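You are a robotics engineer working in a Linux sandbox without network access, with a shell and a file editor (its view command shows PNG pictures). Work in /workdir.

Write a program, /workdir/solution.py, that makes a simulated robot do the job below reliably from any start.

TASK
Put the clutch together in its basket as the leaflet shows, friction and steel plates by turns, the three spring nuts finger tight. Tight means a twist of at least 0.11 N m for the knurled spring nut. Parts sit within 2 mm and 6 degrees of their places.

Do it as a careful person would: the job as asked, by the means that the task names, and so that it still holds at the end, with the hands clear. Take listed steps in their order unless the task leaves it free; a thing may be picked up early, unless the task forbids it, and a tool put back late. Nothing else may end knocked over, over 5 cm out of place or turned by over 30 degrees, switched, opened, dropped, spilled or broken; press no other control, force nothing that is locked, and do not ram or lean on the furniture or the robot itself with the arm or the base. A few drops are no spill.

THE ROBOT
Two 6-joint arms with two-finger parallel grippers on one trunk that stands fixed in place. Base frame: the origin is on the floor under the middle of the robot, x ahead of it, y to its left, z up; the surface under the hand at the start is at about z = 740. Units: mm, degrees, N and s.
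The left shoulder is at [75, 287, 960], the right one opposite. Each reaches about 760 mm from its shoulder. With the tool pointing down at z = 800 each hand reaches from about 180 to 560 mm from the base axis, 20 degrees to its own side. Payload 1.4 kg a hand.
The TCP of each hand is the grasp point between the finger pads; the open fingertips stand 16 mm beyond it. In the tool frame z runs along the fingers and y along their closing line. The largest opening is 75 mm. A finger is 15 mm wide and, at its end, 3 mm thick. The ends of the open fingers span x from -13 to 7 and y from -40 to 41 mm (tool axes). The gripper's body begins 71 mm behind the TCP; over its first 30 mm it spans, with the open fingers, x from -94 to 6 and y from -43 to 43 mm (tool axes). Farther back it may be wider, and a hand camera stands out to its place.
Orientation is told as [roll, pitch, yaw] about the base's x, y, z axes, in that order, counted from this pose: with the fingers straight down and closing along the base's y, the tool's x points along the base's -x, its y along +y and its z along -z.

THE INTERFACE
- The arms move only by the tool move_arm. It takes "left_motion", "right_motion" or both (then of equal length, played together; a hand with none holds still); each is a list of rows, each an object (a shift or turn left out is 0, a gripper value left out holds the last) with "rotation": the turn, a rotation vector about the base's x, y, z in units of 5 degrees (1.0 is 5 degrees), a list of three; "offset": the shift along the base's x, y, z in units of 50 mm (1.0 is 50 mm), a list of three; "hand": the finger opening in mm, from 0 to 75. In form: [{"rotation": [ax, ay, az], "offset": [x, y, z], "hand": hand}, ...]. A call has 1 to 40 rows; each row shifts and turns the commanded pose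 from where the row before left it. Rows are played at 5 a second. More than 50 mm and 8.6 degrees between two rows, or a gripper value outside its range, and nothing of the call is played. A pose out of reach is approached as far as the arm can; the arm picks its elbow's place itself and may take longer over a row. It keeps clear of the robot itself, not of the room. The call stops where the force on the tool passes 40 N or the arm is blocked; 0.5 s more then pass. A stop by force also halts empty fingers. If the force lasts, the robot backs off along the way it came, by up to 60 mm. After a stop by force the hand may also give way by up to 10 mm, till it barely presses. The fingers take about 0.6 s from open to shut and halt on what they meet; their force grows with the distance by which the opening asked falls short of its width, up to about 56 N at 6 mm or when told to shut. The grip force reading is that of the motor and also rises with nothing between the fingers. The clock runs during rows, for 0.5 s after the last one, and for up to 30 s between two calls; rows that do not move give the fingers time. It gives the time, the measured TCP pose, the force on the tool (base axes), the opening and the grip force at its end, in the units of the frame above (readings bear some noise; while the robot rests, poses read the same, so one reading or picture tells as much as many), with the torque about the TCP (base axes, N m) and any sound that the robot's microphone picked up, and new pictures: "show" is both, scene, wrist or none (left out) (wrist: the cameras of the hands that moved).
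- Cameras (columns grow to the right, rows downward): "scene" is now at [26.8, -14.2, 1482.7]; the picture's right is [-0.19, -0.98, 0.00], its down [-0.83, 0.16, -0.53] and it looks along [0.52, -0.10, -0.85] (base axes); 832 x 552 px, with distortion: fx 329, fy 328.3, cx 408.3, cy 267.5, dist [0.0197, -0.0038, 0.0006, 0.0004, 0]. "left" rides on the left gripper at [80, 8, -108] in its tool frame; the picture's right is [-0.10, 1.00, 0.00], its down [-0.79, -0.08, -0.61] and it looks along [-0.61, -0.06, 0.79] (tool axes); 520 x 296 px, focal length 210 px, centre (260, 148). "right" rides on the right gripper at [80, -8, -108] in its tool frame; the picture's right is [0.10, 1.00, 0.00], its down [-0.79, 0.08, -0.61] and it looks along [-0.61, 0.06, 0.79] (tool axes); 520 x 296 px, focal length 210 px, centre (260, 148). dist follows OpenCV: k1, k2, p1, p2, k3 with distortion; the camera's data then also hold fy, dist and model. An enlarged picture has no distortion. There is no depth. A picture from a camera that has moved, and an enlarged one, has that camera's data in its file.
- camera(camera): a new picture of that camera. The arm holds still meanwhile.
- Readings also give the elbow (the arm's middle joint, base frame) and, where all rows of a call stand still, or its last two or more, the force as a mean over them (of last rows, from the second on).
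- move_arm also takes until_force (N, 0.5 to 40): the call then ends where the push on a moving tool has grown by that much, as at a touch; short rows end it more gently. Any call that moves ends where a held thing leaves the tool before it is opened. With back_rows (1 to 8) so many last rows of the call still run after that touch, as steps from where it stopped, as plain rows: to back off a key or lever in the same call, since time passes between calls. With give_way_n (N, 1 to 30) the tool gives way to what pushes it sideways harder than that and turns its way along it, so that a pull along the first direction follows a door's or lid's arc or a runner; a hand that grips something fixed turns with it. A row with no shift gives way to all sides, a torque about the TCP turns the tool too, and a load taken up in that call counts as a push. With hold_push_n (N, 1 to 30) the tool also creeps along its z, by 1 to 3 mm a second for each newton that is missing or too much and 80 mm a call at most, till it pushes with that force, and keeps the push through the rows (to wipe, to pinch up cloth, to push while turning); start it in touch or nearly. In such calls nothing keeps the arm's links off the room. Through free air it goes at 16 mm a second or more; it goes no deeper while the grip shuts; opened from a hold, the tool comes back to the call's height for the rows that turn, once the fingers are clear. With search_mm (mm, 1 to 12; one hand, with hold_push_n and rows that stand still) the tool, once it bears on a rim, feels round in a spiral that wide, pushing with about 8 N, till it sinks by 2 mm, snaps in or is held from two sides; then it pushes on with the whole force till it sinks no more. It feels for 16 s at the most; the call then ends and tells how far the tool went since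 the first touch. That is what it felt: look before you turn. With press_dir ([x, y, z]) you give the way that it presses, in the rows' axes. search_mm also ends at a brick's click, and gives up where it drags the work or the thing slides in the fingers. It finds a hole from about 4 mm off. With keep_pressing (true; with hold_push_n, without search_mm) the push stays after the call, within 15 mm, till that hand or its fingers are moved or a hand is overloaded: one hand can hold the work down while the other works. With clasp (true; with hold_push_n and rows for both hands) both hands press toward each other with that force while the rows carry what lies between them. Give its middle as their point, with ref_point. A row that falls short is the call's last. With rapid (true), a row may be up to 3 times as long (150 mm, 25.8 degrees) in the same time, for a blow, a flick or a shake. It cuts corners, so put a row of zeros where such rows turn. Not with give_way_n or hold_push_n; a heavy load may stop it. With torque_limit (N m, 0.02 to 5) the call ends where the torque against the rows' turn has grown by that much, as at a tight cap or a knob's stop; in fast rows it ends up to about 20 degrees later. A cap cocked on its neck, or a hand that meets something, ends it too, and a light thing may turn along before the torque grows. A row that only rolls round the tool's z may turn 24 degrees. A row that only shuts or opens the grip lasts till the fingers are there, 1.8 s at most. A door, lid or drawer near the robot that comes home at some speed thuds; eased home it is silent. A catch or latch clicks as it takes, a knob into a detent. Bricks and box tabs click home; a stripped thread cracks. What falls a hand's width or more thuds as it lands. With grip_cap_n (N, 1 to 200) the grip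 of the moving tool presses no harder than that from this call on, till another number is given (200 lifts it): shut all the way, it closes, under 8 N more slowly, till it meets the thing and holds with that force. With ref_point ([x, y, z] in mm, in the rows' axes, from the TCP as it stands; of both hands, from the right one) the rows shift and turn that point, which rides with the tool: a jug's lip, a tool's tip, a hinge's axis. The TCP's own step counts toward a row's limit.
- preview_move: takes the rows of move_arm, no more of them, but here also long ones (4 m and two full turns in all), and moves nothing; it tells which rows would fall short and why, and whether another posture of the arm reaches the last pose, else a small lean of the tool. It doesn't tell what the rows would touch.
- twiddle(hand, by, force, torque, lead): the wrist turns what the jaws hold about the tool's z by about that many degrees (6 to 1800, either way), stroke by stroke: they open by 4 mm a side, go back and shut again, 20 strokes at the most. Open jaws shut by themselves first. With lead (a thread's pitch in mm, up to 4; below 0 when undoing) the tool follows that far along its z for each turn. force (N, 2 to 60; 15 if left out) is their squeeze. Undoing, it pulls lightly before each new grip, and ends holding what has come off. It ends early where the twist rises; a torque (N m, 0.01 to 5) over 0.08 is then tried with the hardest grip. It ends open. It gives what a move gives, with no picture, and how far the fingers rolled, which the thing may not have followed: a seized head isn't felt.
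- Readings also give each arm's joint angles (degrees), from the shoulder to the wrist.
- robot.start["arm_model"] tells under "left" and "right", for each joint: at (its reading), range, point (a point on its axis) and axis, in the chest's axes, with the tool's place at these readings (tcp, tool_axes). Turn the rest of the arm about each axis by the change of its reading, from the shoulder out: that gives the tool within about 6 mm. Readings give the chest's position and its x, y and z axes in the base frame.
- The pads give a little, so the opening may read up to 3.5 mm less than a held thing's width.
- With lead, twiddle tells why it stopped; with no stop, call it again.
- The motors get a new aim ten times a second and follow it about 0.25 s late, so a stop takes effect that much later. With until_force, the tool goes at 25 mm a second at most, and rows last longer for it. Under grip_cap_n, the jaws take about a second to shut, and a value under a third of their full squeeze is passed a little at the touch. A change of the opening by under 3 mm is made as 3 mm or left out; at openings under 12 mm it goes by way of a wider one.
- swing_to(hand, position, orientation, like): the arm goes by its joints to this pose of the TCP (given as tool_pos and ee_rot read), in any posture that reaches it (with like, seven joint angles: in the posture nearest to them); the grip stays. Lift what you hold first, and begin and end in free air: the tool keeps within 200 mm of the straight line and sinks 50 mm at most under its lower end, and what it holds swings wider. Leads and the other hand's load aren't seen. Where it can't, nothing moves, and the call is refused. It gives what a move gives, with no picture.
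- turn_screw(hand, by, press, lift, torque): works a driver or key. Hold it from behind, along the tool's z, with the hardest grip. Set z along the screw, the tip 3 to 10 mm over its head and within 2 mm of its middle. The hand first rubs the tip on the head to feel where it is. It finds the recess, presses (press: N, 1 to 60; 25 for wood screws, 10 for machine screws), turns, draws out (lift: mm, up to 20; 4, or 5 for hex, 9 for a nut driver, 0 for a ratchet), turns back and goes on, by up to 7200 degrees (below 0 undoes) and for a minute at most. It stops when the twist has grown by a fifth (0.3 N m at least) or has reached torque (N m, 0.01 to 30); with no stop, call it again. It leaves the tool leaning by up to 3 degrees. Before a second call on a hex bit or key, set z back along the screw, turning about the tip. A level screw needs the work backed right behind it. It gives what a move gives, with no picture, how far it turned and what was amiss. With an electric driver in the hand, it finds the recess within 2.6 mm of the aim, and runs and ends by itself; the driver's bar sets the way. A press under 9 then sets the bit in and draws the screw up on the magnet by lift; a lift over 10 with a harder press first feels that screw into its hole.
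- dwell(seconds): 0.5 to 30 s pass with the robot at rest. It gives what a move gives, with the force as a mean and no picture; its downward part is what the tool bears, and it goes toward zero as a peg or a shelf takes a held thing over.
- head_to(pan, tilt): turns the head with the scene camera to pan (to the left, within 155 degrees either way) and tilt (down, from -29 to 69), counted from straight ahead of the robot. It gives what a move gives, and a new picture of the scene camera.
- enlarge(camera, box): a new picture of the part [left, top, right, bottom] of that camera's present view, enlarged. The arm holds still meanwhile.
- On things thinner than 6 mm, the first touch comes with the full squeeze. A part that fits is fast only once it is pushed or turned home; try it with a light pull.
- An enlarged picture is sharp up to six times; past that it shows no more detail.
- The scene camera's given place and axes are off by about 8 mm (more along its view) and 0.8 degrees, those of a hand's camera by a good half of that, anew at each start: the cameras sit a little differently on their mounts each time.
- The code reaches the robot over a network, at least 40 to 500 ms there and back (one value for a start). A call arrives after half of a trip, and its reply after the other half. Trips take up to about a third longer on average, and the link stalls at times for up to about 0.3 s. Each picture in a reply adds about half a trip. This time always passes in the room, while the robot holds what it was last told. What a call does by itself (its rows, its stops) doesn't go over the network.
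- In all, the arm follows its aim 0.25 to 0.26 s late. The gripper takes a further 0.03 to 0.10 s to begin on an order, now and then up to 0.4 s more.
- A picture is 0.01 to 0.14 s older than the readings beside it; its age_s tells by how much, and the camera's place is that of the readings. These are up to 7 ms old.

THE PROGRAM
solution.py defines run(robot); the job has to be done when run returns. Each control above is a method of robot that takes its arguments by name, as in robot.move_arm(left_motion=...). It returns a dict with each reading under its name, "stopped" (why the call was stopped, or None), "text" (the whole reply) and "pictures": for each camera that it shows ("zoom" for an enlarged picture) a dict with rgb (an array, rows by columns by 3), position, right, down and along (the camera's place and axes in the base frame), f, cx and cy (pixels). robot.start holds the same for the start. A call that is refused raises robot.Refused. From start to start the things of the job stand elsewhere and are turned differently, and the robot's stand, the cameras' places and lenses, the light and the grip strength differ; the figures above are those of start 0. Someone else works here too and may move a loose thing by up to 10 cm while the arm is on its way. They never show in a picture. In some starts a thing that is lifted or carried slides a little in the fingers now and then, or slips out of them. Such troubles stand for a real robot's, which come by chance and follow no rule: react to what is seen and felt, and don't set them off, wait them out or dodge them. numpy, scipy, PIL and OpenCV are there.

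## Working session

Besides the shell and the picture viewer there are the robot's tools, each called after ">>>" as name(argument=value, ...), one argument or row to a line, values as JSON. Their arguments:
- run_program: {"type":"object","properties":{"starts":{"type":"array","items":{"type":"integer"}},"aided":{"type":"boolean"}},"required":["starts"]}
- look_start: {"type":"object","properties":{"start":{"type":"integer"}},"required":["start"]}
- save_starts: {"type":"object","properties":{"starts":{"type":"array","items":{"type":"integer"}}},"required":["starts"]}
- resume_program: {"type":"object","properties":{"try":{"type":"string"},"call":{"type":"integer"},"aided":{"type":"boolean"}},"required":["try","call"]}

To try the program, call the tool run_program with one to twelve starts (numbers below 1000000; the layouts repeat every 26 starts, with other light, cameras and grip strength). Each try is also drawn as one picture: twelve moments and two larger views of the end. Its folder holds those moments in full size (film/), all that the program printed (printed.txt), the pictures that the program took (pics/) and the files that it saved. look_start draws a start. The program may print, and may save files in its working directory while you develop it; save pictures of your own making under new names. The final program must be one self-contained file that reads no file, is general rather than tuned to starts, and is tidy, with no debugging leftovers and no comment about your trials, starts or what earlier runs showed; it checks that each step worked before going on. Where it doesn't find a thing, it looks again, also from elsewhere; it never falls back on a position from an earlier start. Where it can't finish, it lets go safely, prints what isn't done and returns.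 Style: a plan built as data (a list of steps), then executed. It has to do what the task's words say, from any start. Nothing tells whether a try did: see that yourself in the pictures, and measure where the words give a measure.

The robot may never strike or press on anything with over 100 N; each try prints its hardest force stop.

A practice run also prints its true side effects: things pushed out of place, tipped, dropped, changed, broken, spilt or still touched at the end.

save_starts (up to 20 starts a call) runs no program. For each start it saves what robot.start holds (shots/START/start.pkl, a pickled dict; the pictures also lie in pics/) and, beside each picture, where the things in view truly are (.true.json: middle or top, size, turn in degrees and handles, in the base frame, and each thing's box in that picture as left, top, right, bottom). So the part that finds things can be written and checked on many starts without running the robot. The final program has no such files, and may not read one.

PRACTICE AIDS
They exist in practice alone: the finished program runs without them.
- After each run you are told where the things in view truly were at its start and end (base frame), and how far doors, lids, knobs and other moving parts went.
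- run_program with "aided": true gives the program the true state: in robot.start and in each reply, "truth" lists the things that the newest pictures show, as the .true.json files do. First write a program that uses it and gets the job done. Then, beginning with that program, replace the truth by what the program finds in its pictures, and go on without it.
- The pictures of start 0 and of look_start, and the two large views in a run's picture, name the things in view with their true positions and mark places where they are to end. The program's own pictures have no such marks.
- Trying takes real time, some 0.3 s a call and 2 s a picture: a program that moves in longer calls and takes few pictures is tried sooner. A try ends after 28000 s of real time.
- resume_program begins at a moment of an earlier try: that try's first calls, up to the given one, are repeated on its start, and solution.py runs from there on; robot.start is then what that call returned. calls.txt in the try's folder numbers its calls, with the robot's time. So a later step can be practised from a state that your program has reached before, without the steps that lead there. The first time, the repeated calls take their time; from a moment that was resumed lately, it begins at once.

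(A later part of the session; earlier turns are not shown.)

```bash
cd /workdir && cat src/a_geometry.py src/c_belief.py src/e_arm.py
```

```text
"""Puts the clutch together: hub, friction and steel plates by turns, pressure plate, springs, nuts.

Outlines of the parts are fitted to the pictures. Each fit feeds one joint estimate of where the parts lie and of how
the arms and cameras differ from their readings, and the hands are steered by that estimate.
Lengths are in mm and angles in degrees. A frame is a 4 x 4 matrix; a motion is six numbers, a shift and a turn.
"""
import collections
import contextlib
import functools
import itertools
import math

import cv2
import numpy as np
from numpy.linalg import inv, norm

DEG = math.pi / 180
UP = np.array([0.0, 0.0, 1.0])


class Mishap(Exception):
    """Something went otherwise than planned; the step has to look again."""


# ---------------------------------------------------------------------------------------------------------- geometry

def unit(v):
    return v / (norm(v, axis=-1, keepdims=True) + 1e-12)


def wrap(angle, period=360.0):
    return (angle + period / 2) % period - period / 2


def polar(r, angle, z=0.0):
    return np.array([r * math.cos(angle * DEG), r * math.sin(angle * DEG), z])


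def bearing(v):
    return math.atan2(v[1], v[0]) / DEG


def rotation(turn):
    return cv2.Rodrigues(np.asarray(turn, float) * DEG)[0]


def frame(place=(0, 0, 0), axes=np.eye(3)):
    T = np.eye(4)
    T[:3, :3], T[:3, 3] = axes, place
    return T


def upright(place=(0, 0, 0), yaw=0.0):
    return frame(place, rotation(UP * yaw))


def tipped(angle, toward):
    """The axes of a thing whose top leans by angle toward a bearing."""
    return rotation(UP * toward) @ rotation([0, angle, 0])


def put(T, points):
    return np.asarray(points, float) @ T[:3, :3].T + T[:3, 3]


def moved(T, motion):
    return frame(T[:3, 3] + motion[:3], rotation(motion[3:]) @ T[:3, :3])


def raised(T, height):
    return frame(T[:3, 3] + UP * height, T[:3, :3])


def gap(A, B):
    """The motion that takes frame A to frame B."""
    return np.r_[B[:3, 3] - A[:3, 3], cv2.Rodrigues(B[:3, :3] @ A[:3, :3].T)[0].ravel() / DEG]


def apart(a, b):
    """The level distance between two points."""
    return norm(a[:2] - b[:2])


def lean(T):
    return math.acos(np.clip(T[2, 2], -1, 1)) / DEG


def yaw_of(T):
    return bearing([T[0, 0] + T[1, 1], T[1, 0] - T[0, 1]])


def carried(rates, lever):
    """From the rates of motion of a frame, those of a point that rides on it at this lever."""
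    return np.vstack([rates[:3] + np.cross(rates[3:].T, lever).T * DEG, rates[3:]])


def turned(axes, rates):
    return np.vstack([axes @ rates[:3], axes @ rates[3:]])


def tool_axes(heading, tilt, roll=0.0):
    """The tool's axes when it leans out by tilt toward heading."""
    return rotation(UP * heading) @ rotation([0, -tilt, 0]) @ rotation([roll, 0, 0]) @ np.diag([-1.0, 1, -1])

# ---------------------------------------------------------------------------------------------------- joint estimate

class Belief:
    """The joint uncertainty of all links, kept by a Kalman filter."""

    def __init__(self):
        self.cov, self.links = np.zeros((0, 0)), []

    def admit(self, link, size):
        self.links.append(link)
        self.cov = np.pad(self.cov, (0, size))
        return slice(len(self.cov) - size, len(self.cov))

    def dismiss(self, link):
        self.cov = np.delete(np.delete(self.cov, link.at, 0), link.at, 1)
        self.links.remove(link)
        start = 0
        for other in self.links:
            other.at = slice(start, start + other.at.stop - other.at.start)
            start = other.at.stop

    def learn(self, camera, sightings):
        """Takes in sightings: (link, its frame in the camera's, the information and the pull of the picture on it)."""
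        links, frames, informations, pulls = zip(*sightings)
        H = np.zeros((6 * len(links),) * 2)
        for i, information in enumerate(informations):
            H[6 * i:6 * i + 6, 6 * i:6 * i + 6] = information
        done = np.zeros(len(self.cov))
        for _ in range(3):
            now, rates = zip(*[link.seen_from(camera) for link in links])
            J = np.vstack(rates)
            off = np.concatenate([gap(a, b) for a, b in zip(frames, now)]) - J @ done
            gain = self.cov @ J.T @ inv(np.eye(len(H)) + H @ J @ self.cov @ J.T)
            step = gain @ (np.concatenate(pulls) - H @ off) - done
            for link in self.links:
                link.absorb(step[link.at])
            done += step
        self.cov = self.cov - gain @ H @ J @ self.cov
        self.cov = (self.cov + self.cov.T) / 2


class Link:
    """A frame that rides on a parent, at a place known up to sigma along and about its own axes."""

    def __init__(self, belief, parent, local, sigma, shape=None):
        self.belief, self.shape, self.score = belief, shape, 0.0
        self.at = belief.admit(self, len(sigma))
        self.hang(parent, local, sigma)

    def hang(self, parent, local, sigma):
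        self.parent, self.local = parent, local
        self.loosen(sigma, keep=0.0)

    def loosen(self, sigma, keep=1.0):
        cov = self.belief.cov
        cov[self.at] *= keep
        cov[:, self.at] *= keep
        cov[self.at, self.at] += np.diag(np.square(sigma))

    def jostle(self, pivot, sigma):
        """Allows for a motion along and about the parent's axes, at a pivot in the parent's frame."""
        rates = turned(self.local[:3, :3].T, carried(np.diag(sigma), self.local[:3, 3] - pivot))
        self.belief.cov[self.at, self.at] += rates @ rates.T

    def absorb(self, step):
        self.local = self.local @ moved(np.eye(4), step)

    def own_rates(self):
        return turned(self.local[:3, :3], np.eye(6))

    @property
    def T(self):
        return self.local if self.parent is None else self.parent.T @ self.local

    @property
    def place(self):
        return self.T[:3, 3]

    def state(self):
        """The frame, and its rates of motion with each unknown."""
        T, rates = self.parent.state() if self.parent else (np.eye(4), np.zeros((6, len(self.belief.cov))))
        rates = carried(rates, T[:3, :3] @ self.local[:3, 3])
        rates[:, self.at] = turned(T[:3, :3], self.own_rates())
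        return T @ self.local, rates

    def seen_from(self, other):
        (A, a), (B, b) = other.state(), self.state()
        return inv(A) @ B, turned(A[:3, :3].T, b - carried(a, B[:3, 3] - A[:3, 3]))

    def fit(self, view, links, screens):
        """Fits these links, of which this is the first, to a view."""
        return Fit(view, links, screens).search()

    def doubt(self, other):
        """How far the place relative to another link may be off, as a standard deviation."""
        J = self.seen_from(other)[1][:3]
        return math.sqrt(np.linalg.eigvalsh(J @ self.belief.cov @ J.T)[-1])


# -------------------------------------------------------------------------------------------------------------- arms

class Chain:
    """The six moving joints of an arm, as its model tells them."""
    USED, STRETCHED = [0, 1, 3, 4, 5, 6], 21.0

    def __init__(self, model, chest):
        self.at, self.range = np.array(model['at'])[self.USED], np.array(model['range'], float)[self.USED]
        self.points = put(chest, np.array(model['point'])[self.USED])
        self.axes = unit(np.array(model['axis'])[self.USED]) @ chest[:3, :3].T
        u, _, v = np.linalg.svd(np.array(model['tool_axes']).T)
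        self.tool = chest @ frame(model['tcp'], u @ v)
        self.range += [2, -2]
        self.range[2, 0] = self.STRETCHED

    def forward(self, q):
        """The tool's frame and its rates of motion with each joint."""
        R, t, points, axes = np.eye(3), np.zeros(3), [], []
        for point, axis, angle in zip(self.points, self.axes, q - self.at):
            points.append(R @ point + t)
            axes.append(R @ axis)
            R = R @ rotation(axis * angle)
            t = points[-1] - R @ point
        T = frame(t, R) @ self.tool
        return T, np.vstack([np.cross(axes, T[:3, 3] - points).T * DEG, np.transpose(axes)])

    def inverse(self, goal, q):
        """The joint angles nearest to reaching goal, and what is missing."""
        weight, (low, high) = np.array([1, 1, 1, 3.5, 3.5, 3.5]), self.range.T
        for _ in range(40):
            T, J = self.forward(q)
            miss, J = gap(T, goal) * weight, J * weight[:, None]
            J = J * np.where(J.T @ miss > 0, q < high, q > low)
            step = np.linalg.solve(J.T @ J + (0.001 + 0.1 * norm(miss)) * np.eye(6), J.T @ miss)
            q, before = np.clip(q + step, low, high), q
            if np.abs(q - before).max() < 0.003:
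                break
        return q, norm(miss)


class Joints(Link):
    """Where the joints truly bring the tool: each has an offset, sags under its load and lags by its play."""
    SIGMA = [3.0] * 6 + [0, 0.5, 0.5, 0.5, 0.3, 0] + [0.06] * 6

    def __init__(self, belief, base, chain):
        super().__init__(belief, base, np.eye(4), self.SIGMA)
        self.chain, self.origin = chain, inv(base.local)
        self.errors = np.r_[np.zeros(12), -0.16, 0, 0, 0, -0.08, -0.08]
        self.q, self.side = chain.at, np.zeros(6)

    def side_at(self, q):
        """Against which side of its play each joint lies after going to q, from -1 to 1."""
        return np.clip(self.side + (q - self.q) / 0.18, -1, 1)

    def effects(self, q, side):
        T, J = self.chain.forward(q)
        load = carried(J, T[:3, :3] @ [-44, 0, -130])[2] / 5
        return np.hstack([np.eye(6), np.diag(load), np.diag(side)])

    def follow(self, q):
        self.side, self.q = self.side_at(q), q
        self.absorb(0)

    def absorb(self, step):
        self.errors = self.errors + step
        effects = self.effects(self.q, self.side)
        T, J = self.chain.forward(self.q + effects @ self.errors)
        self.local, self.rates = self.origin @ T, J @ effects

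    def own_rates(self):
        return self.rates


class Arm:
    """One arm, steered joint by joint so that the friction of each can be made up for."""
    SCATTER = np.array([0.14, 0.25, 0.25, 0.25, 0.15, 0.15])
    STIFFNESS = np.array([80e3, 80e3, 80e3, 10e3, 10e3, 10e3])
    FRICTION, DRAG = np.array([0.2, 1.15, 0.42, 0.7, 0.55, 0.55]), 0.3
    CRUISE = BOARD + 115
    UNMODELLED = np.array([0.6, 0.6, 0.6, 0.2, 0.2, 0.2])

    def __init__(self, robot, belief, side):
        self.robot, self.side, self.reading = robot, side, robot.start
        chest = frame(robot.start['chest position'], np.transpose(robot.start['chest axes']))
        self.chain = Chain(robot.start['arm_model'][side], chest)
        self.foot = self.chain.points[0]
        self.base = Link(belief, None, frame(self.foot), [12, 12, 12, 1, 1, 1])
        self.joints = Joints(belief, self.base, self.chain)
        self.hand = Link(belief, self.joints, np.eye(4), self.UNMODELLED, Fingers())
        self.lens = robot.start['pictures'][side]
        self.camera = Link(belief, self.hand, inv(self.told()) @ told_frame(self.lens), [4.5] * 3 + [0.5] * 3)
        self.friction, self.bias = self.FRICTION, np.array([0, 0, 0.1, 0.3, 0, 0])
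        self.command, self.held = self.told(), None
        self.read(robot.start)

    def told(self):
        roll, pitch, yaw = self.reading[self.side + '_ee_rot']
        return frame(self.reading[self.side + '_tool_pos'], tool_axes(yaw, -pitch, roll))

    @property
    def q(self):
        return self.joints.q

    @property
    def width(self):
        return self.hand.shape.width

    def read(self, reading):
        self.reading = reading
        q = self.chain.inverse(self.told(), np.array(reading[self.side + '_joint angles'])[Chain.USED])[0]
        keep = math.exp(-norm(q - self.q) / 25) if norm(q - self.q) > 0.02 else 1.0
        self.joints.follow(q)
        self.hand.local = moved(np.eye(4), keep * gap(np.eye(4), self.hand.local))
        self.hand.loosen(math.sqrt(1 - keep ** 2) * (self.UNMODELLED + 0.3), keep)
        self.hand.shape.width = reading[self.side + '_width']

    def solve(self, goal, near=None):
        """The joint readings at which the hand is at goal, and what is missing."""
        seed = self.q if near is None else near
        q, miss = self.chain.inverse(inv(self.base.T @ self.joints.origin) @ goal @ inv(self.hand.local), seed)
        rough = q - self.joints.effects(q, self.joints.side) @ self.joints.errors
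        return q - self.joints.effects(rough, self.joints.side_at(rough)) @ self.joints.errors, miss

    def pose(self, q):
        """Where the hand is at these joint readings."""
        true = q + self.joints.effects(q, 0 * q) @ self.joints.errors
        return self.base.T @ self.joints.origin @ self.chain.forward(true)[0] @ self.hand.local

    def track(self, goals):
        """The joint readings for a row of poses of the hand."""
        path = [self.q]
        for goal in goals:
            path.append(self.solve(goal, path[-1])[0])
        return path[1:]

    def play(self, commands, widths, **options):
        """Sends the joints through these angles, one row each where the limits allow."""
        rows = []
        for q, width in zip(commands, widths):
            T = self.chain.forward(np.clip(q, *self.chain.range.T))[0]
            motion, self.command = gap(self.command, T), T
            n = int(1 + max(norm(motion[:3]) / 48, norm(motion[3:]) / 8.4))
            row = {'offset': list(motion[:3] / 50 / n), 'rotation': list(motion[3:] / 5 / n)}
            rows += [row if width is None else dict(row, hand=float(width))] * n
        self.send(rows, **options)

    def send(self, rows, **options):
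        for i in range(0, len(rows), 40):
            self.heed(self.robot.move_arm(**{self.side + '_motion': rows[i:i + 40]}, **options))
            if 'out of reach' in self.reading['text']:
                self.fall_short()

    def heed(self, reply):
        self.read(reply)
        if reply['stopped']:
            self.command = self.told()
            raise Mishap(reply['stopped'])

    def anchor(self):
        """Tells the robot the commanded pose outright, since rows tell only changes and what they lose adds up."""
        R = self.command[:3, :3] @ tool_axes(0, 0)
        angles = [bearing(R[2, ::-1]), -math.asin(R[2, 0]) / DEG, bearing(R[:, 0])]
        with contextlib.suppress(self.robot.Refused):
            self.heed(self.robot.swing_to(hand=self.side, position=self.command[:3, 3].tolist(), orientation=angles,
                                          like=self.reading[self.side + '_joint angles']))

    def fall_short(self):
        """The robot has not followed the rows; its commanded pose is now the one that holds the arm where it is."""
        self.command = self.chain.forward(self.q + self.bias + self.friction * self.joints.side)[0]
        self.anchor()
        raise Mishap(f'the {self.side} arm has fallen short of a move')

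    def lead_for(self, q, push):
        """How far each joint has to be led to bear what the hand holds, and to push with that or with the fingertips."""
        T, J = self.chain.forward(q)
        point, weight = (self.held.local[:3, 3], KINDS[self.held.kind].weight) if self.held else (TIP, 0.0)
        return carried(J, T[:3, :3] @ point)[:3].T @ (push + UP * weight) / DEG ** 2 / self.STIFFNESS

    def drive(self, path, width=None, pushes=0.0, touching=False, far=False):
        """Takes the joints along a path, leading each by its friction. Where it ends in free air, the lead is learnt."""
        commands, before, way = [], self.q, np.zeros(6)
        moving = np.abs(np.array(path) - self.q).max(0) > 0.03
        for q, push in zip(path, np.broadcast_to(pushes, (len(path), 3))):
            way = np.where(np.abs(q - before) > 0.005, np.sign(q - before), way) * moving
            commands.append(q + self.bias + self.friction * way + self.lead_for(q, push))
            before = q
        self.play(commands, np.broadcast_to(width, len(path)))
        if far:
            self.anchor()
        if not touching:
            if norm(gap(self.told(), self.chain.forward(path[-1])[0]) / ([30] * 3 + [7] * 3)) > 1:
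                self.fall_short()
            short = np.clip(path[-1] - self.q, -0.8, 0.8) * np.abs(way)
            self.bias = np.clip(self.bias + 0.3 * short, -1.4, 1.4)
            self.friction = np.clip(self.friction + 0.1 * short * way, 0.6 * self.FRICTION, 1.6 * self.FRICTION)

    def glide(self, *goals, pace=25.0, width=None):
        """Moves the hand along straight lines through the goals, by pace mm a row."""
        poses = []
        for here, goal in zip((self.hand.T,) + goals, goals):
            motion = gap(here, goal)
            n = int(1 + max(norm(motion[:3]), 4 * norm(motion[3:])) / pace)
            poses += [moved(here, motion * (i + 1) / n) for i in range(n)]
        self.drive(self.track(poses), width)

    def feel(self, goal, pivot, press, reach, twist, rows=30):
        """Takes the hand down to goal and works it to and fro there, about a pivot on the hand, under a light push."""
        here, t = self.hand.T, np.arange(1.0, rows + 1)
        ahead = polar(1, bearing(here[:3, 3] - self.foot))
        swell = np.clip(np.minimum(t - 3, rows - t) / 4, 0, 1)
        waves = [swell * np.sin(2 * math.pi * t / period) for period in (7, 11, 5)]
        shifts = reach * (np.outer(waves[0], ahead) + 0.7 * np.outer(waves[1], np.cross(UP, ahead)))
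        poses = []
        for share, shift, turn in zip(np.clip(t / 6, 0, 1), shifts, twist * waves[2]):
            T = moved(here, share * gap(here, goal))
            poses.append(upright(put(T, pivot) + shift, turn) @ frame(-put(T, pivot)) @ T)
        drag = self.DRAG * swell[:, None] * unit(np.gradient(shifts, axis=0))
        self.drive(self.track(poses), pushes=press * np.clip((t[:, None] - 3) / 4, 0, 1) * (drag - UP), touching=True)

    def relax(self):
        self.drive([self.q], touching=True)

    def lift(self, height=45.0):
        self.glide(raised(self.hand.T, height), pace=9)

    def aloft(self, T, near):
        """The joint readings for a pose, raised till hand and load pass over everything and drawn in to a bent elbow."""
        points = np.vstack([Fingers.skin(20)] + ([put(self.held.local, self.held.shape.edges[0])] if self.held else []))
        T = raised(T, max(0.0, self.CRUISE - put(T, points)[:, 2].min()))
        for inward in range(0, 80, 5):
            q, miss = self.solve(frame(polar(-inward, bearing(T[:3, 3] - self.foot))) @ T, near)
            if q[2] > 25 and miss < 0.5:
                break
        return q

    def between(self, a, b):
        motion = gap(self.chain.forward(a)[0], self.chain.forward(b)[0])
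        n = int(1 + max(norm(motion[:3]) / 28, norm(motion[3:]) / 6))
        return [a + (b - a) * (i + 1) / n for i in range(n)]

    def travel(self, goal, width=None):
        """Moves the hand to goal: up, across at a safe height, and down."""
        end, miss = self.solve(goal, self.ready(goal))
        if miss > 15:
            raise Mishap(f'the {self.side} hand cannot reach where it is to go')
        up, over = self.aloft(self.hand.T, self.q), self.aloft(goal, end)
        across = [self.aloft(self.pose(q), q) for q in self.between(up, over)]
        self.drive(self.between(self.q, up) + across + self.between(over, end), width, far=True)

    def ready(self, goal):
        """A plain posture that faces goal."""
        return np.array([bearing(goal[:3, 3] - self.foot) * self.chain.axes[0, 2], 45, 80, 20, 90, 0])

    def trim(self, now, goal, tolerance):
        """Moves a frame that rides on the hand toward goal, by those joints that promise to leave the least miss."""
        T, J = self.chain.forward(self.q + self.joints.errors[:6])
        J = carried(J, now[:3, 3] - self.hand.place) / np.array(tolerance)[:, None]
        miss, options = gap(now, goal) / tolerance, []
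        for chosen in list(itertools.product((0, 1), repeat=6))[1:]:
            A = J * chosen
            step = np.linalg.solve(A.T @ A + 0.02 * np.eye(6), A.T @ miss)
            options.append((norm(miss - A @ step) ** 2 + norm(A * self.SCATTER) ** 2, step))
        step = min(options, key=lambda o: o[0])[1]
        play = -self.joints.errors[12:] * (np.sign(step) - self.joints.side) * (step != 0)
        self.drive([self.q + step + play])

    def grip(self, width, force=200):
        self.send([{'hand': float(width)}] * 2, grip_cap_n=force)
```

```bash
cd /workdir && cat src/f_cell.py src/i_handle.py
```

```text
# --------------------------------------------------------------------------------------------------------- work cell

class Part(Link):
    def __init__(self, belief, kind, parent, T, sigma):
        super().__init__(belief, parent, inv(parent.T) @ T, sigma, SHAPES[kind])
        self.kind, self.taken_at = kind, None


class Spring(Part):
    """How its wire is turned about the axis is sought in each picture, and kept out of the frame that the hands go by."""
    phase = 0.0

    def absorb(self, step):
        self.phase += step[5]
        super().absorb(step * [1, 1, 1, 1, 1, 0])

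    def seen_from(self, other):
        T, rates = super().seen_from(other)
        return T @ upright(yaw=self.phase), rates

    def fit(self, view, links, screens):
        self.shape = SHAPES['patch' if isinstance(view, RedView) else 'spring']
        if isinstance(view, RedView):
            return super().fit(view, links, screens)
        self.loosen([0, 0, 0, 0, 0, 20])
        fits = {}
        for self.phase in range(0, 360, 60):
            fits[self.phase] = super().fit(view, links, screens)
        self.phase = max(fits, key=lambda phase: fits[phase].score)
        return fits[self.phase]


class Cell:
    """The robot, its cameras and the parts, with all that is believed about them."""
    SEEN, SURE = 0.3, 0.42

    def __init__(self, robot):
        self.robot, self.belief = robot, Belief()
        self.board = Link(self.belief, None, frame(UP * BOARD), [0, 0, 6, 0, 0, 0])
        self.arms = [Arm(robot, self.belief, side) for side in ('left', 'right')]
        self.lens = robot.start['pictures']['scene']
        self.head = Link(self.belief, None, told_frame(self.lens), np.zeros(6))
        self.scene = Link(self.belief, self.head, np.eye(4), [8, 8, 12, 0.7, 0.7, 0.7])
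        self.parts, self.basket, self.arm, self.mishaps = [], None, self.arms[0], 0

    def add(self, kind, T, sigma, parent=None):
        self.parts.append((Spring if kind == 'spring' else Part)(self.belief, kind, parent or self.board, T, sigma))
        return self.parts[-1]

    def remove(self, part):
        if part in self.parts:
            self.parts.remove(part)
            self.belief.dismiss(part)

    def all(self, kind):
        return [p for p in self.parts if p.kind == kind]

    def loose(self, kinds=KINDS):
        return [p for p in self.parts if p.kind in kinds and p.parent is self.board]

    def off_board(self, points):
        """How far points lie outside the board's outline; below 0 inside."""
        return (np.abs(put(inv(self.basket.T), points)[..., :2] - BOARD_MIDDLE) - BOARD_HALF).max(-1)

    def ground(self, points):
        """The height of the board, or beside it of the table, under these points."""
        return self.board.place[2] - BOARD_THICKNESS * (self.off_board(points) > 0.5)

    def zoom(self, arm, points, margins):
        """An enlarged picture of these points, by the arm's camera or, with no arm, by the scene camera."""
        camera, lens, name = (arm.camera, arm.lens, arm.side) if arm else (self.scene, self.lens, 'scene')
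        size, points = np.array(lens['rgb'].shape[1::-1]), put(inv(camera.T), points)
        scale = lens['f'] / np.maximum(points[:, 2:], 40)
        uv, slack = points[:, :2] * scale + [lens['cx'], lens['cy']], np.reshape(margins, (-1, 1)) * scale
        low, high = np.clip((uv - slack).min(0), 0, size), np.clip((uv + slack).max(0), 0, size)
        half = size / 2 * np.clip(((high - low) / size).max(), 1 / 6, 1)
        middle = np.clip((low + high) / 2, half, size - half)
        box = [int(round(v)) for v in (*(middle - half), *(middle + half))]
        shot = self.robot.enlarge(camera=name, box=box)['pictures']['zoom']
        f, centre = np.array([shot['f'], shot.get('fy', shot['f'])]), np.array([shot['cx'], shot['cy']]) - 0.5
        return View(shot['rgb'], f, centre, camera)

    def picture(self, arm, links):
        """An enlarged picture that holds these links, wherever they may be."""
        camera = arm.camera if arm else self.scene
        points = [put(link.T, link.shape.outline(put(inv(link.T), camera.place))[0]) for link in links]
        return self.zoom(arm, np.vstack(points), np.repeat([4 + 2 * link.doubt(camera) for link in links], [len(p) for p in points]))

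    def fit(self, view, links):
        near = [p for p in self.parts if p.kind != 'peg' and any(norm(p.place - link.place) < 150 for link in links)]
        return links[0].fit(view, links, near + [arm.hand for arm in self.arms])

    def find(self, view, links, widen=None):
        """Fits the links to the view, learns from those that are found there, and tells whether the first one is.

        Where that one fits worse than it should, widen() allows for more, which stands if it makes the fit better."""
        first, fit = links[0], self.fit(view, links)
        if widen and fit.scores.get(first, 0) < max(self.SURE, 0.85 * first.score):
            cov = self.belief.cov.copy()
            widen()
            wider = self.fit(view, links)
            if wider.scores.get(first, 0) > fit.scores.get(first, 0) + 0.06:
                fit = wider
            else:
                self.belief.cov = cov
        fit.seen = {i: seen for i, seen in fit.seen.items() if fit.scores[links[i]] >= self.SEEN}
        if 0 in fit.seen:
            first.score = fit.scores[first]
            fit.commit()
        return 0 in fit.seen

    def turn_head(self, pan, tilt):
        picture = self.robot.head_to(pan=float(pan), tilt=float(tilt))['pictures']['scene']
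        self.head.hang(None, told_frame(picture), [1.5, 1.5, 1.5, 0.2, 0.2, 0.2])

    def park(self, arm):
        """Folds the arm high at its own side, out of the way of the other and of the view."""
        side = np.sign(arm.foot[1])
        place = np.array([290, side * np.clip(side * self.basket.place[1] + 390 if self.basket else 340, 300, 430), BOARD + 295])
        if norm(arm.hand.place - place) > 60:
            arm.travel(frame(place, tool_axes(bearing(place - arm.foot), 15)))

    def use(self, arm):
        """Parks the other arm, or with no arm both."""
        for other in self.arms:
            if other is not arm:
                self.park(other)
        self.arm = arm or self.arm


def hand_at(tip, heading, tilt):
    """The hand's frame that has the leading corner of the fingertips at tip."""
    axes = tool_axes(heading, tilt)
    return frame(tip - axes @ TIP, axes)


# ---------------------------------------------------------------------------------------------------------- handling

class Handling(Finding):
    """Looking, taking, setting in and laying down."""
    FINE, COARSE = np.array([0.8, 0.8, 1.5, 1.0, 1.0, 0.8]), np.array([1.2, 1.2, 0.9, 1.5, 1.5, 1.5])
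    PADS, EMPTY = np.array([1.0, 0.0, 12.0]), 8.0

    @property
    def landmarks(self):
        return [self.basket] + [hub for hub in self.all('hub') if hub.parent is self.basket]

    def sight(self, arm, links):
        """Finds what the hand holds, and then the links, with the arm's camera."""
        def widen():
            arm.hand.loosen([3] * 3 + [0.6] * 3)
            if links[0] is not self.basket:
                links[0].loosen([3, 3, 1, 1, 1, 5])
        held = arm.held
        if held and arm.width < self.EMPTY:
            raise Mishap(f'the {held.kind} has slipped out of the fingers')
        arm.hand.loosen([0.6] * 3 + [0.1] * 3)
        if held:
            held.loosen([0.15] * 3 + [0.3] * 3)
            if not self.find(self.picture(arm, [held]), [held], lambda: held.jostle(self.PADS, [2.5, 0.7, 2.5, 3, 11, 3])):
                raise Mishap(f'the {held.kind} is not seen in the hand')
        if links and not self.find(self.picture(arm, links), links, widen):
            raise Mishap(f'the {links[0].kind} is not seen where it was')

    def shaken(self, arm, links):
        """Allows for what a touch may have shifted."""
        arm.hand.loosen([1.5] * 3 + [0.3] * 3)
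        for link in links:
            link.loosen([0.05, 0.05, 0, 0, 0, 0.02] if link is self.basket else [0.3, 0.3, 0.1, 0.2, 0.2, 1.5])

    @staticmethod
    def steer(arm, link, goal, tolerance, allowed=1.2):
        """Trims the arm, by its readings alone, till a link that rides on the hand is at goal."""
        for _ in range(4):
            if norm(gap(link.T, goal) / tolerance) > allowed:
                arm.trim(link.T, goal, tolerance)

    def align(self, arm, link, goal, tolerance, watch, rounds):
        """Brings a link that rides on the hand to goal(), by turns of looking at the watched links and trimming."""
        for attempt in range(rounds):
            self.sight(arm, watch)
            if norm(gap(link.T, goal()) / tolerance) < 1.4 * (1 + 0.15 * attempt):
                return
            self.steer(arm, link, goal(), tolerance, 1.2 * (1 + 0.15 * attempt))
        if norm(gap(link.T, goal()) / tolerance) > 5:
            raise Mishap(f'the {arm.side} hand does not get to where it should')

    def hover(self, arm, part, grip):
        """Takes a close look at a part from over the grip, a frame in the part's. Tells how far to rise to clear it."""
        above = put(part.T, part.shape.edges[0])[:, 2].max() - put(part.T @ grip.frame, TIP)[2] + 4
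        goal = part.T @ grip.frame
        self.use(arm)
        poses = [frame(polar(-back, bearing(goal[:3, 1]) - 90, above + 45)) @ goal for back in (25, 12, 0)]
        arm.travel(min(poses, key=lambda T: Planner.strain(arm, T) == math.inf), grip.opening)
        self.sight(arm, [part])
        return above

    def descend(self, arm, part, grip, above):
        """Brings the open fingers round the part."""
        def goal(height=0.0):
            T = part.T @ grip.frame
            return raised(T, max(height, self.ground(put(T, TIP)) + 1 - put(T, TIP)[2]))
        arm.glide(goal(above), pace=15)
        self.align(arm, arm.hand, lambda: goal(above), self.COARSE * [1, 1, 2, 1, 1, 1], [part], 3)
        arm.glide(goal(), pace=5)
        self.align(arm, arm.hand, goal, self.COARSE, [part], 3)
        if goal(-5)[2, 3] > goal()[2, 3] - 0.5:
            arm.feel(raised(goal(), -2), TIP, 1.5, 0.0, 0.0, 10)

    def take(self, move):
        """Grips the part and lifts it, unless a close look shows that it has to be taken otherwise."""
        _, part, arm, grip, flip, _ = move
        turned_grip = grip._replace(frame=flip @ grip.frame)
        above = self.hover(arm, part, turned_grip)
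        if Planner(self, part).crowding(part.T @ turned_grip.frame, grip.opening) >= Planner.BLOCKED:
            return False
        self.descend(arm, part, turned_grip, above)
        arm.grip(0)
        if not -3.2 < arm.width - grip.width < 1.2:
            raise Mishap(f'the fingers did not close on the {part.kind}')
        local = inv(arm.hand.T) @ part.T @ flip
        local[1, 3] = inv(grip.frame)[1, 3]
        arm.held, part.taken_at = part, part.T @ flip
        part.hang(arm.hand, local, [1, 0.7, 1, 2.5, 2.5, 2.5])
        arm.lift(40)
        self.sight(arm, [])
        return True

    def work_down(self, arm, grip, station):
        """Works the held part down to a station, a function that gives its frame there. Tells whether it got there."""
        part, kind, drift = arm.held, KINDS[arm.held.kind], np.zeros(6)
        probes = np.outer(kind.probes, toward(grip))

        def there():
            return (put(part.T, probes) - put(station(), probes))[:, 2].max() < 0.9
        for _ in range(kind.rounds):
            if there():
                break
            arm.feel(moved(station(), -drift) @ inv(part.local), part.local[:3, 3], kind.press, kind.reach, kind.twist)
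            self.shaken(arm, self.landmarks)
            self.sight(arm, self.landmarks)
            drift += 0.5 * gap(station(), part.T) * [1, 1, 0, 0, 0, 1]
        return there() and (part.kind not in SMALL or apart(part.place, station()[:3, 3]) < 2.5)

    def set_in(self, arm, grip, stations):
        """Brings the held part over its place and works it in; if it catches, it is lifted and lined up anew."""
        part = arm.held
        arm.travel(raised(stations[0](), 25) @ inv(part.local))
        self.sight(arm, self.landmarks)
        for _ in range(KINDS[part.kind].tries):
            slid = norm(gap(inv(grip.frame), part.local) / [4, 4, 4, 6, 6, 6]) > 1
            if slid and Planner(self, part).cost(arm, raised(stations[-1](), 2) @ inv(part.local), grip.width) >= Planner.BLOCKED:
                raise Mishap(f'the {part.kind} has slid in the fingers')
            arm.glide(stations[0]() @ inv(part.local), pace=6)
            self.align(arm, part, stations[0], self.FINE, self.landmarks, 4)
            if all(self.work_down(arm, grip, station) for station in stations[1:]):
                return
            arm.relax()
        if part.kind not in RINGS:
            raise Mishap(f'the {part.kind} does not go in')

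    def let_go(self, arm, parent):
        part, arm.held = arm.held, None
        part.hang(parent, inv(parent.T) @ part.T, [2, 2, 1, 1, 1, 2])
        arm.relax()
        arm.grip(arm.width + 5.5)
        arm.lift()

    def lay_down(self, arm, spots):
        """Sets the held part down at the handiest of the spots, or else back where it was taken, till it stands."""
        part, planner = arm.held, Planner(self, arm.held)
        costs = [(planner.cost(arm, raised(T, 1.5) @ inv(part.local), arm.width + 4), T) for T in spots]
        _, spot = min([(2 * Planner.BLOCKED, part.taken_at)] + costs, key=lambda c: c[0])
        arm.travel(raised(spot, 20) @ inv(part.local))
        arm.glide(raised(spot, 5) @ inv(part.local), pace=6)
        self.steer(arm, part, raised(spot, 5), self.COARSE)
        arm.feel(raised(spot, -3) @ inv(part.local), part.local[:3, 3], 1.5, 0.0, 0.0, 14)
        self.let_go(arm, self.board)

    def clear(self):
        """Frees the working hand after a mishap: it lays down what it still holds, opens and rises."""
        arm = self.arm
        for attempt in range(5):
            with contextlib.suppress(Mishap, self.robot.Refused):
                if arm.held and arm.width > self.EMPTY:
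                    arm.lift(np.clip(Arm.CRUISE + 20 - arm.hand.place[2], 10, 45))
                    self.lay_down(arm, Planner(self, arm.held).spots(15) if attempt < 2 else [])
                else:
                    arm.grip(min(75, arm.width + 6))
                    arm.lift(np.clip(Arm.CRUISE + 20 - arm.hand.place[2], 10, 60))
                break
        self.remove(arm.held)
        arm.held = None

    def rub(self, part, seat):
        """Works a plate that hangs over its seat to and fro under a fingertip, where it stands highest."""
        planner, options, watch = Planner(self, part), [], self.landmarks + [part]
        for angle, arm, tilt, swing in itertools.product(range(0, 360, 30), self.arms, TILTS[1::2], (-35, 0, 35)):
            spot = polar(46, angle, part.shape.height)
            tip, heading = put(part.T, spot), bearing(part.place - arm.foot) + swing
            cost = planner.cost(arm, hand_at(tip - UP * 2, heading, tilt), 2) + ((tilt - 25) / 20) ** 2 - 2 * tip[2]
            options.append((cost, arm, spot, heading, tilt))
        _, arm, spot, heading, tilt = min(options, key=lambda o: o[0])

        def touch(shift):
            return hand_at(put(part.T, spot) + shift, heading, tilt)
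        self.use(arm)
        arm.travel(touch(UP * 35), 0)
        self.sight(arm, watch)
        arm.glide(touch(UP * 3), pace=8)
        self.align(arm, arm.hand, lambda: touch(UP * 3), self.COARSE, watch, 2)
        way = (put(seat, spot) - put(part.T, spot)) * [1, 1, 0]
        if norm(way) > 3:
            arm.feel(touch(-UP), TIP, 1.5, 0.0, 0.0, 8)
            drag = [touch(way * share - UP) for share in np.linspace(0, 1, int(3 + norm(way)))]
            arm.drive(arm.track(drag), pushes=1.5 * (Arm.DRAG * unit(way) - UP), touching=True)
        arm.feel(touch(way - UP), TIP, 1.5, 2.2, 0.0, 36)
        arm.relax()
        arm.lift()
```

```bash
cd /workdir && cat src/k_job.py src/h_plan.py
```

```text
# ----------------------------------------------------------------------------------------------------------- the job

class Job(Handling):
    """The actions of the plan. Each does one round of work on its step and tells whether the step is done."""
    ROUNDS, MISHAPS = 16, 6
    LOOKS = ((130, 170, 15, 0), (60, 130, 35, 25), (40, 110, 45, -25))

    def __init__(self, robot):
        super().__init__(robot)
        self.gaze = robot.start['head pan, tilt']
        self.todo, self.surveyed, self.begun, self.touched = list(PLAN), False, None, False

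    def viewpoints(self):
        """Clears the view and gives the camera's arm, or None for the head, for one place to look from after another."""
        self.use(None)
        yield None
        for arm, y in itertools.product(self.arms, (120, 330)):
            self.use(arm)
            arm.travel(hand_at(np.array([330, y * np.sign(arm.foot[1]), BOARD + 230]), 0, 5), 75)
            yield arm
        self.use(None)
        for pan, tilt in ((25, 0), (-25, 0), (0, 10)):
            self.turn_head(self.gaze[0] + pan, min(68, self.gaze[1] + tilt))
            yield None
        self.turn_head(*self.gaze)

    def look_at_basket(self, arm, back, height, tilt, swing):
        """Looks at the basket from so far before and over it, or from as near to that as the arm reaches."""
        outward = bearing(self.basket.place - arm.foot)
        pose = hand_at(self.basket.place + polar(-back, outward + swing, height), outward + swing, tilt)
        poses = [frame(polar(-inward, outward)) @ pose for inward in range(0, 200, 10)]
        self.use(arm)
        arm.travel(min(poses, key=lambda T: Planner.strain(arm, T) > 3))
        self.sight(arm, self.landmarks)

    def locate(self, step):
        """Finds the basket."""
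        if not any(self.find_basket(arm) for arm in self.viewpoints()):
            raise Mishap('the basket is not found')
        return True

    def calibrate(self, step):
        """Lets each hand look at its fingers and at the basket, to learn how it differs from its readings."""
        for arm in self.arms:
            arm.grip(75)
            self.find(self.picture(arm, [arm.hand]), [arm.hand])
            for look in self.LOOKS:
                self.look_at_basket(arm, *look)
        return True

    def parent_of(self, step):
        return self.landmarks[step.on == 'hub']

    def seat_near(self, step, T):
        """The step's seat in its parent's frame, of its equal turns the one that is nearest to a frame there."""
        period = 1e-3 if step.kind in SMALL else KINDS[step.kind].period
        return upright(step.place, yaw_of(T) - wrap(yaw_of(T), period))

    def inspect(self, arm, step, left_at=None):
        """Looks how the step's part lies in the basket, where it was let go at a frame or has fallen. Gives it, if seen."""
        kind, seat = step.kind, self.parent_of(step).T @ frame(step.place)
        self.shaken(arm, self.landmarks)
        self.sight(arm, self.landmarks)
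        shape = SHAPES[kind]
        view = self.zoom(arm, put(seat, np.vstack([shape.edges[0], shape.edges[0] + UP * 15])), 12)
        top = self.basket.place[2] + KINDS[kind].stations[0][0] - seat[2, 3]

        def guesses(rises, yaws, play, turn):
            return [Guess(kind, raised(seat, rise) @ upright(yaw=yaw), [play, play, 2] + [play / 2 + min(rise / 4, 5)] * 2 + [turn],
                          self.parent_of(step)) for rise in rises for yaw in yaws]
        score, guess = 0.0, None
        if left_at is not None:
            score, guess, _ = self.best(view, guesses(np.arange(0, left_at[2, 3] - seat[2, 3] + 8, 4.0), [0], 0.8, 1.5), 0.1)
        if score < self.SURE:
            yaws = range(0, KINDS[kind].period, 15)
            other = self.best(view, guesses(np.arange(0, top + 2, 5.0), yaws, 4.0 if kind in RINGS else 2.0, 7.0), 0.1)
            guess = other[1] if other[0] > max(self.SURE, score + 0.06) else guess
        part = guess and self.adopt(view, guess)
        if part and part.place[2] < seat[2, 3] - 2.5:
            return self.remove(part)
        return part

    def take_stock(self, step):
        """Finds the loose parts anew. If the one that was being worked on is not among them, it may lie in the basket."""
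        for part in self.loose() + [self.begun]:
            self.remove(part)
        wanted, self.begun = collections.Counter(s.kind for s in self.todo), None
        if self.mishaps and step.kind in SMALL and self.arm.hand.place[2] < Arm.CRUISE + 60:
            self.survey(self.arm, wanted, [step.kind])
        for index, arm in enumerate(self.viewpoints()):
            self.survey(arm, wanted, [step.kind] if index else KINDS)
            found = len(self.loose([step.kind]))
            if (found < wanted[step.kind] or self.mishaps > 2) and self.touched and not index:
                nearest = min(self.arms, key=lambda a: apart(a.foot, self.basket.place))
                self.look_at_basket(nearest, *self.LOOKS[1 + self.mishaps % 2])
                self.begun = self.inspect(nearest, step)
            if self.begun or found >= (wanted[step.kind] if self.touched else 1):
                break
        if not self.all('rails'):
            for ring in self.loose(RINGS):
                self.add('rails', upright([*ring.place[:2], self.board.place[2]], yaw_of(self.basket.T)), np.zeros(6))
        self.surveyed = True

    def transfer(self, step, parts):
        """Sets the handiest of the parts in. One that cannot be set in as it lies is laid down anew. Tells if any can."""
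        parent, kind = self.parent_of(step), KINDS[step.kind]
        level = put(inv(self.basket.T) @ parent.T, step.place)[2]
        seats = [parent.T @ upright(step.place, turn) for turn in range(0, 360, kind.period)]
        move = None
        for part in parts:
            limit = move.cost if move else Planner.BLOCKED
            move = Planner(self, part).move(grips_of(step.kind), seats, kind.stations[-1][0] - level, kind.stations[-1][1], limit) or move
        if not move:
            return self.relay(parts)
        arm, seat = move.arm, inv(parent.T) @ move.seat
        if self.take(move):
            self.begun, self.touched = None, True
            stations = [lambda z=z, dip=dip: parent.T @ seat @ stationed(z - level, dip, move.grip) for z, dip in kind.stations]
            self.set_in(arm, move.grip, stations)
            self.begun = move.part
            if step.kind == 'nut':
                self.start_thread(arm)
            self.let_go(arm, parent)
            self.review(step)
        return True

    def relay(self, parts):
        """Takes one of the parts in whichever way it can be taken, and lays it down at a handier spot."""
        for part in parts:
            planner = Planner(self, part)
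            ways = [(grips_of(part.kind), planner.spots(15))]
            ways += [(lying_grips(part), planner.beds())] if part.kind in SMALL and lean(part.T) > 65 else []
            for grips, spots in ways:
                move = planner.move(grips, spots)
                if move:
                    if self.take(move):
                        self.begun, self.touched, self.surveyed = None, True, False
                        self.lay_down(move.arm, spots)
                    return True
        return False

    def start_thread(self, arm):
        """Gives the held nut its first turn. From then on it is part of the assembly, and is not lifted any more."""
        nut, T, middle = arm.held, arm.hand.T, arm.held.place
        path = arm.track(upright(middle, -turn) @ frame(-middle) @ T for turn in np.linspace(0, 25, 6))
        with contextlib.suppress(Mishap):
            arm.drive(path, pushes=-UP * 2, touching=True)
        nut.local = inv(arm.hand.T) @ upright(middle)

    def seated(self, step, part):
        """Whether the part is in its seat or, for a nut, on its stud."""
        miss = gap(self.seat_near(step, part.local), part.local)
        return (norm(miss[:2]) < 3 and lean(part.local) < (7 if step.kind in SMALL else 1.6)
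                and miss[2] < {'spring': 2.5, 'nut': 7.3}.get(step.kind, 1.6))

    def review(self, step):
        """Backs off to see how the part lies after it has been worked on. If that stays unclear, it looks from elsewhere."""
        arm, left_at = self.arm, self.begun.T
        back = 1.5 * (arm.hand.place[2] - self.basket.place[2] - 100)
        if back > 5:
            arm.glide(frame(polar(-back, bearing(arm.hand.T[:3, 1]) - 90)) @ arm.hand.T)
        self.remove(self.begun)
        self.begun = self.inspect(arm, step, left_at)
        if not (self.begun and (self.seated(step, self.begun) or self.begun.score > self.SURE + 0.06)):
            self.remove(self.begun)
            self.look_at_basket(arm, *self.LOOKS[1])
            self.begun = self.inspect(arm, step, left_at)
        if not self.begun:
            raise Mishap(f'the {step.kind} is not seen in the basket')

    def install(self, step):
        """Brings a part to its seat: sets it in, rubs it home or takes it up again, and screws a nut tight."""
        if not self.surveyed:
            self.take_stock(step)
        part = self.begun
        if not part:
            if not self.transfer(step, self.loose([step.kind])):
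                raise Mishap(f'no {step.kind} is found that can be taken')
            return False
        seat = self.seat_near(step, part.local)
        if step.kind == 'nut':
            Turning(self, part, seat).run()
        elif not self.seated(step, part):
            rim, lowest = self.basket.place[2] + self.basket.shape.height, put(part.T, part.shape.edges[0])[:, 2].min()
            inside = step.kind in RINGS and apart(part.local[:3, 3], seat[:3, 3]) < 3 and lowest < rim - 2.5
            if inside or not self.transfer(step, [part]):
                if step.kind not in RINGS:
                    raise Mishap(f'the {step.kind} sits wrongly and cannot be taken')
                self.rub(part, part.parent.T @ seat)
                self.review(step)
            return False
        self.begun, self.touched = None, False
        return True

    def withdraw(self, step):
        """Takes the hands away, and looks whether all that lies on top is still in its place."""
        self.use(None)
        view = self.picture(None, self.landmarks)
        for part in [self.basket] + self.all('pressure plate') + self.all('nut'):
            if not self.find(view, [part], lambda: self.scene.loosen([2] * 3 + [0.1] * 3)):
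                raise Mishap(f'the {part.kind} is not seen in its place')
        return True

    def carry_out(self, step):
        """Works on a step till it is done, and tells whether it got done. After a mishap everything is looked for anew."""
        self.mishaps = 0
        for _ in range(self.ROUNDS):
            try:
                if step.action(self, step):
                    return True
            except (Mishap, self.robot.Refused) as mishap:
                print(f'{step.title}: {mishap}')
                self.mishaps, self.surveyed = self.mishaps + 1, False
                self.clear()
                if self.mishaps >= self.MISHAPS:
                    break
        return False


# A part's place is where its underside belongs, in the frame of the basket or of the hub.
Step = collections.namedtuple('Step', 'title action kind on place', defaults=(None, None, None))
PLAN = [
    Step('find the basket', Job.locate),
    Step('calibrate the hands', Job.calibrate),
    Step('put in the hub', Job.install, 'hub', 'basket', UP * 36),
    Step('put in friction plate 1', Job.install, 'friction plate', 'basket', UP * 40),
    Step('put in steel plate 1', Job.install, 'steel plate', 'hub', UP * 7.3),
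    Step('put in friction plate 2', Job.install, 'friction plate', 'basket', UP * 45.3),
    Step('put in steel plate 2', Job.install, 'steel plate', 'hub', UP * 12.6),
    Step('put in friction plate 3', Job.install, 'friction plate', 'basket', UP * 50.6),
    Step('put on the pressure plate', Job.install, 'pressure plate', 'hub', UP * 18.3),
    *[Step(f'put on spring {i}', Job.install, 'spring', 'hub', polar(STUD_CIRCLE, a, 22.4)) for i, a in enumerate(THREE, 1)],
    *[Step(f'screw on nut {i}', Job.install, 'nut', 'hub', polar(STUD_CIRCLE, a, 42.4)) for i, a in enumerate(THREE, 1)],
    Step('withdraw and check', Job.withdraw),
]


def run(robot):
    job = Job(robot)
    while job.todo and job.carry_out(job.todo[0]):
        print(f'Done: {job.todo.pop(0).title}')
    if job.todo:
        with contextlib.suppress(Mishap, robot.Refused):
            job.use(None)
        print('Not done: ' + '; '.join(step.title for step in job.todo))


# ----------------------------------------------------------------------------------------------------- grip planning

Grip = collections.namedtuple('Grip', 'frame width opening cost')
Move = collections.namedtuple('Move', 'cost part arm grip flip seat')
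TILTS = (10, 20, 28, 35, 41, 46, 50, 54, 58)


def pinch(middle, heading, tilt, depth, back=0.0):
    """The hand's frame that has middle between the pads, the fingertips reaching so far below it."""
    slope, height = math.tan(abs(tilt) * DEG), min(depth, 6.0)
    ahead = (min(height / slope, 12 * math.cos(tilt * DEG)) - height * slope) / 2 + back
    corner = TIP if tilt > 0 else np.array([Fingers.BACK[-1], 0, TIP[2]])
    axes = tool_axes(heading, tilt)
    return frame(np.array(middle) - polar(ahead * np.sign(tilt), heading, depth) - axes @ corner, axes)


@functools.lru_cache(maxsize=None)
def grips_of(kind):
    """The ways to hold a part, in its own frame, the best first."""
    grips = []
    for tilt in TILTS + (-20,) * (kind in SMALL):
        cost = ((tilt - 25) / 20) ** 2
        if kind == 'hub':
            grips += [Grip(pinch(polar(11.25 if k % 2 else -11.25, 60 * k, 30), 60 * k, tilt, 6), 48, 60, cost) for k in range(6)]
        elif kind in RINGS:
            spans = {'friction plate': ((41.5, 54), (41.5, 59.9)), 'steel plate': ((37.75, 54), (33.75, 54))}[kind]
            for angle, side, (depth, extra) in itertools.product(range(0, 360, 30), (-90, 90), ((5, 0), (3, 4), (1, 8))):
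                inner, outer = spans[angle in SIX]
                site = polar((inner + outer) / 2, angle, 1)
                grips.append(Grip(pinch(site, angle + side, tilt, depth), outer - inner, outer - inner + 10, cost + extra))
        else:
            width, height = {'pressure plate': (15.9, 15), 'spring': (15, 16.5), 'nut': (18, 9)}[kind]
            for heading, slack, back in itertools.product(range(0, 360, 15), (12, 6), (0, 4.5)):
                grips.append(Grip(pinch(UP * height, heading, tilt, 6, back), width, width + slack, cost + (12 - slack) / 3 + back / 2))
    return sorted(grips, key=lambda grip: grip.cost)


def lying_grips(part):
    """The ways to hold a spring or nut that lies on its side from above, in its own frame."""
    width, middle = 2 * part.shape.solids[0].r, put(part.T, UP * part.shape.height / 2)
    return [Grip(inv(part.T) @ pinch(middle, bearing(way * part.T[:3, 2]), tilt, 6, back), width, width + slack, (12 - slack) / 3 + back / 2)
            for way, tilt, slack, back in itertools.product((1, -1), (28, 20, 10, 3, -8), (12, 6), (0, 4.5))]


def toward(grip):
    """The level direction from a part's axis to where it is gripped."""
    return unit(put(grip.frame, TIP) * [1, 1, 0])


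def stationed(rise, dip, grip):
    """A part's frame so far over its place, its side opposite the grip dipping."""
    return frame(UP * rise, rotation(-dip * np.cross(UP, toward(grip))))


class Planner:
    """Rates poses of the hands by reach and by clearance."""
    BLOCKED, CAMERA = 30.0, (80, 0, -108)
    CROWDING = {0.0: BLOCKED, 0.5: 4.0, 1.5: 1.5, 3.0: 0.5, 6.0: 0.0}

    def __init__(self, cell, part):
        self.cell, self.part, self.known = cell, part, {}
        self.others = [(p.shape, p.place, inv(p.T)) for p in cell.parts if p is not part]

    @classmethod
    def strain(cls, arm, T):
        """How hard a pose is for the arm; infinite when it is out of reach or brings the camera too near the trunk."""
        swing = wrap(bearing(T[:3, 1]) - 90 - bearing(T[:3, 3] - arm.foot))
        if abs(swing) > 85 or abs(T[2, 1]) > 0.45 or apart(put(T, UP * -150), arm.foot) > 650:
            return math.inf
        q, miss = arm.solve(T, arm.ready(T))
        room = np.minimum(q - arm.chain.range[:, 0], arm.chain.range[:, 1] - q).min()
        ahead, _, height = put(arm.chain.forward(q)[0], cls.CAMERA)
        if miss > 0.5 or room < 6 or ahead < np.interp(height, (848, 865), (205, 165)):
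            return math.inf
        return (swing / 45) ** 2 + (max(0, 50 - q[2]) / 14) ** 2 + (max(0, 18 - room) / 8) ** 2

    def crowding(self, T, width, itself=None):
        """How near the hand comes to the ground, to the other parts and, where its frame is given, to the part itself."""
        points = put(T, Fingers.skin(round(width)))
        room = (points[:, 2] - self.cell.ground(points)).min()
        if room < -0.8:
            return math.inf
        near = [(shape, back) for shape, place, back in self.others if apart(place, T[:3, 3]) < shape.size + 170]
        near += [] if itself is None else [(self.part.shape, inv(itself))]
        return max(0.0, 2 - room) * 1.5 + sum(self.CROWDING[shape.clearance(put(back, points))] for shape, back in near)

    def cost(self, arm, T, width, itself=None):
        key = (arm.side, *np.round(T[:3].ravel(), 1))
            self.known[key] = self.strain(arm, T)
        if self.known[key] < math.inf and (key, width) not in self.known:
            self.known[key, width] = self.crowding(T, width, itself)
        return self.known[key] + self.known.get((key, width), 0.0)

    def move(self, grips, seats, rise=0.0, dip=0.0, limit=BLOCKED):
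        """The best way to bring the part to a station over one of the seats, if any costs less than limit.

        A spring or nut that has toppled may end either way up. Each mishap blurs the costs, so that other ways get tried."""
        part, best, rng = self.part, None, np.random.default_rng(self.cell.mishaps)
        flips = [np.eye(4)] + [frame(UP * part.shape.height, tipped(180, 0))] * (part.kind in SMALL)
        for grip, flip, arm in itertools.product(grips, flips, self.cell.arms):
            start, cost = part.T @ flip, grip.cost + self.cell.mishaps * rng.random()
            if cost < limit and lean(start) < 120 and lean(start @ grip.frame) > 110:
                cost += self.cost(arm, start @ grip.frame, grip.opening, start)
                for seat in seats if cost < limit else ():
                    total = cost + self.cost(arm, seat @ stationed(rise + 1.5, dip, grip) @ grip.frame, grip.width + 3)
                    if total < limit:
                        limit, best = total, Move(total, part, arm, grip, flip, seat)
        return best

    def spots(self, step):
        """Free places on the board where the part can be laid down, each with its yaws so many degrees apart."""
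        cell, part = self.cell, self.part
        if part.kind in RINGS:
            places = [rails.place + UP * rails.shape.height for rails in cell.all('rails')]
        else:
            places = put(cell.basket.T, list(itertools.product(range(-190, 51, 30), range(-330, 331, 30), [0])))
        others = [p for p in cell.parts if p is not part and not (p.kind == 'rails' and part.kind in RINGS)]
        free, room = [], 12 if part.kind in SMALL else -8
        for place in sorted(places, key=lambda p: apart(p, part.place) + 2 * abs(p[0] - 400)):
            if all(apart(place, p.place) > p.shape.size + part.shape.size + room for p in others):
                free += [place] * all(apart(place, other) > 80 for other in free)
        return [upright(place, yaw) for place in free[:4] for yaw in range(0, 360, step)]

    def beds(self):
        """Frames in which a part that lies on its side lies at a free place and aslant, so that it can be stood up."""
        T, shape, beds = self.part.T, self.part.shape, []
        for spot, turn in itertools.product(self.spots(360), (-65, 65, -115, 115)):
            place = spot[:3, 3] + UP * shape.solids[0].r
            outward = min((place - arm.foot for arm in self.cell.arms), key=norm)
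            beds.append(upright(place, bearing(outward) + turn - bearing(T[:3, 2])) @ frame(-put(T, UP * shape.height / 2)) @ T)
        return beds
```

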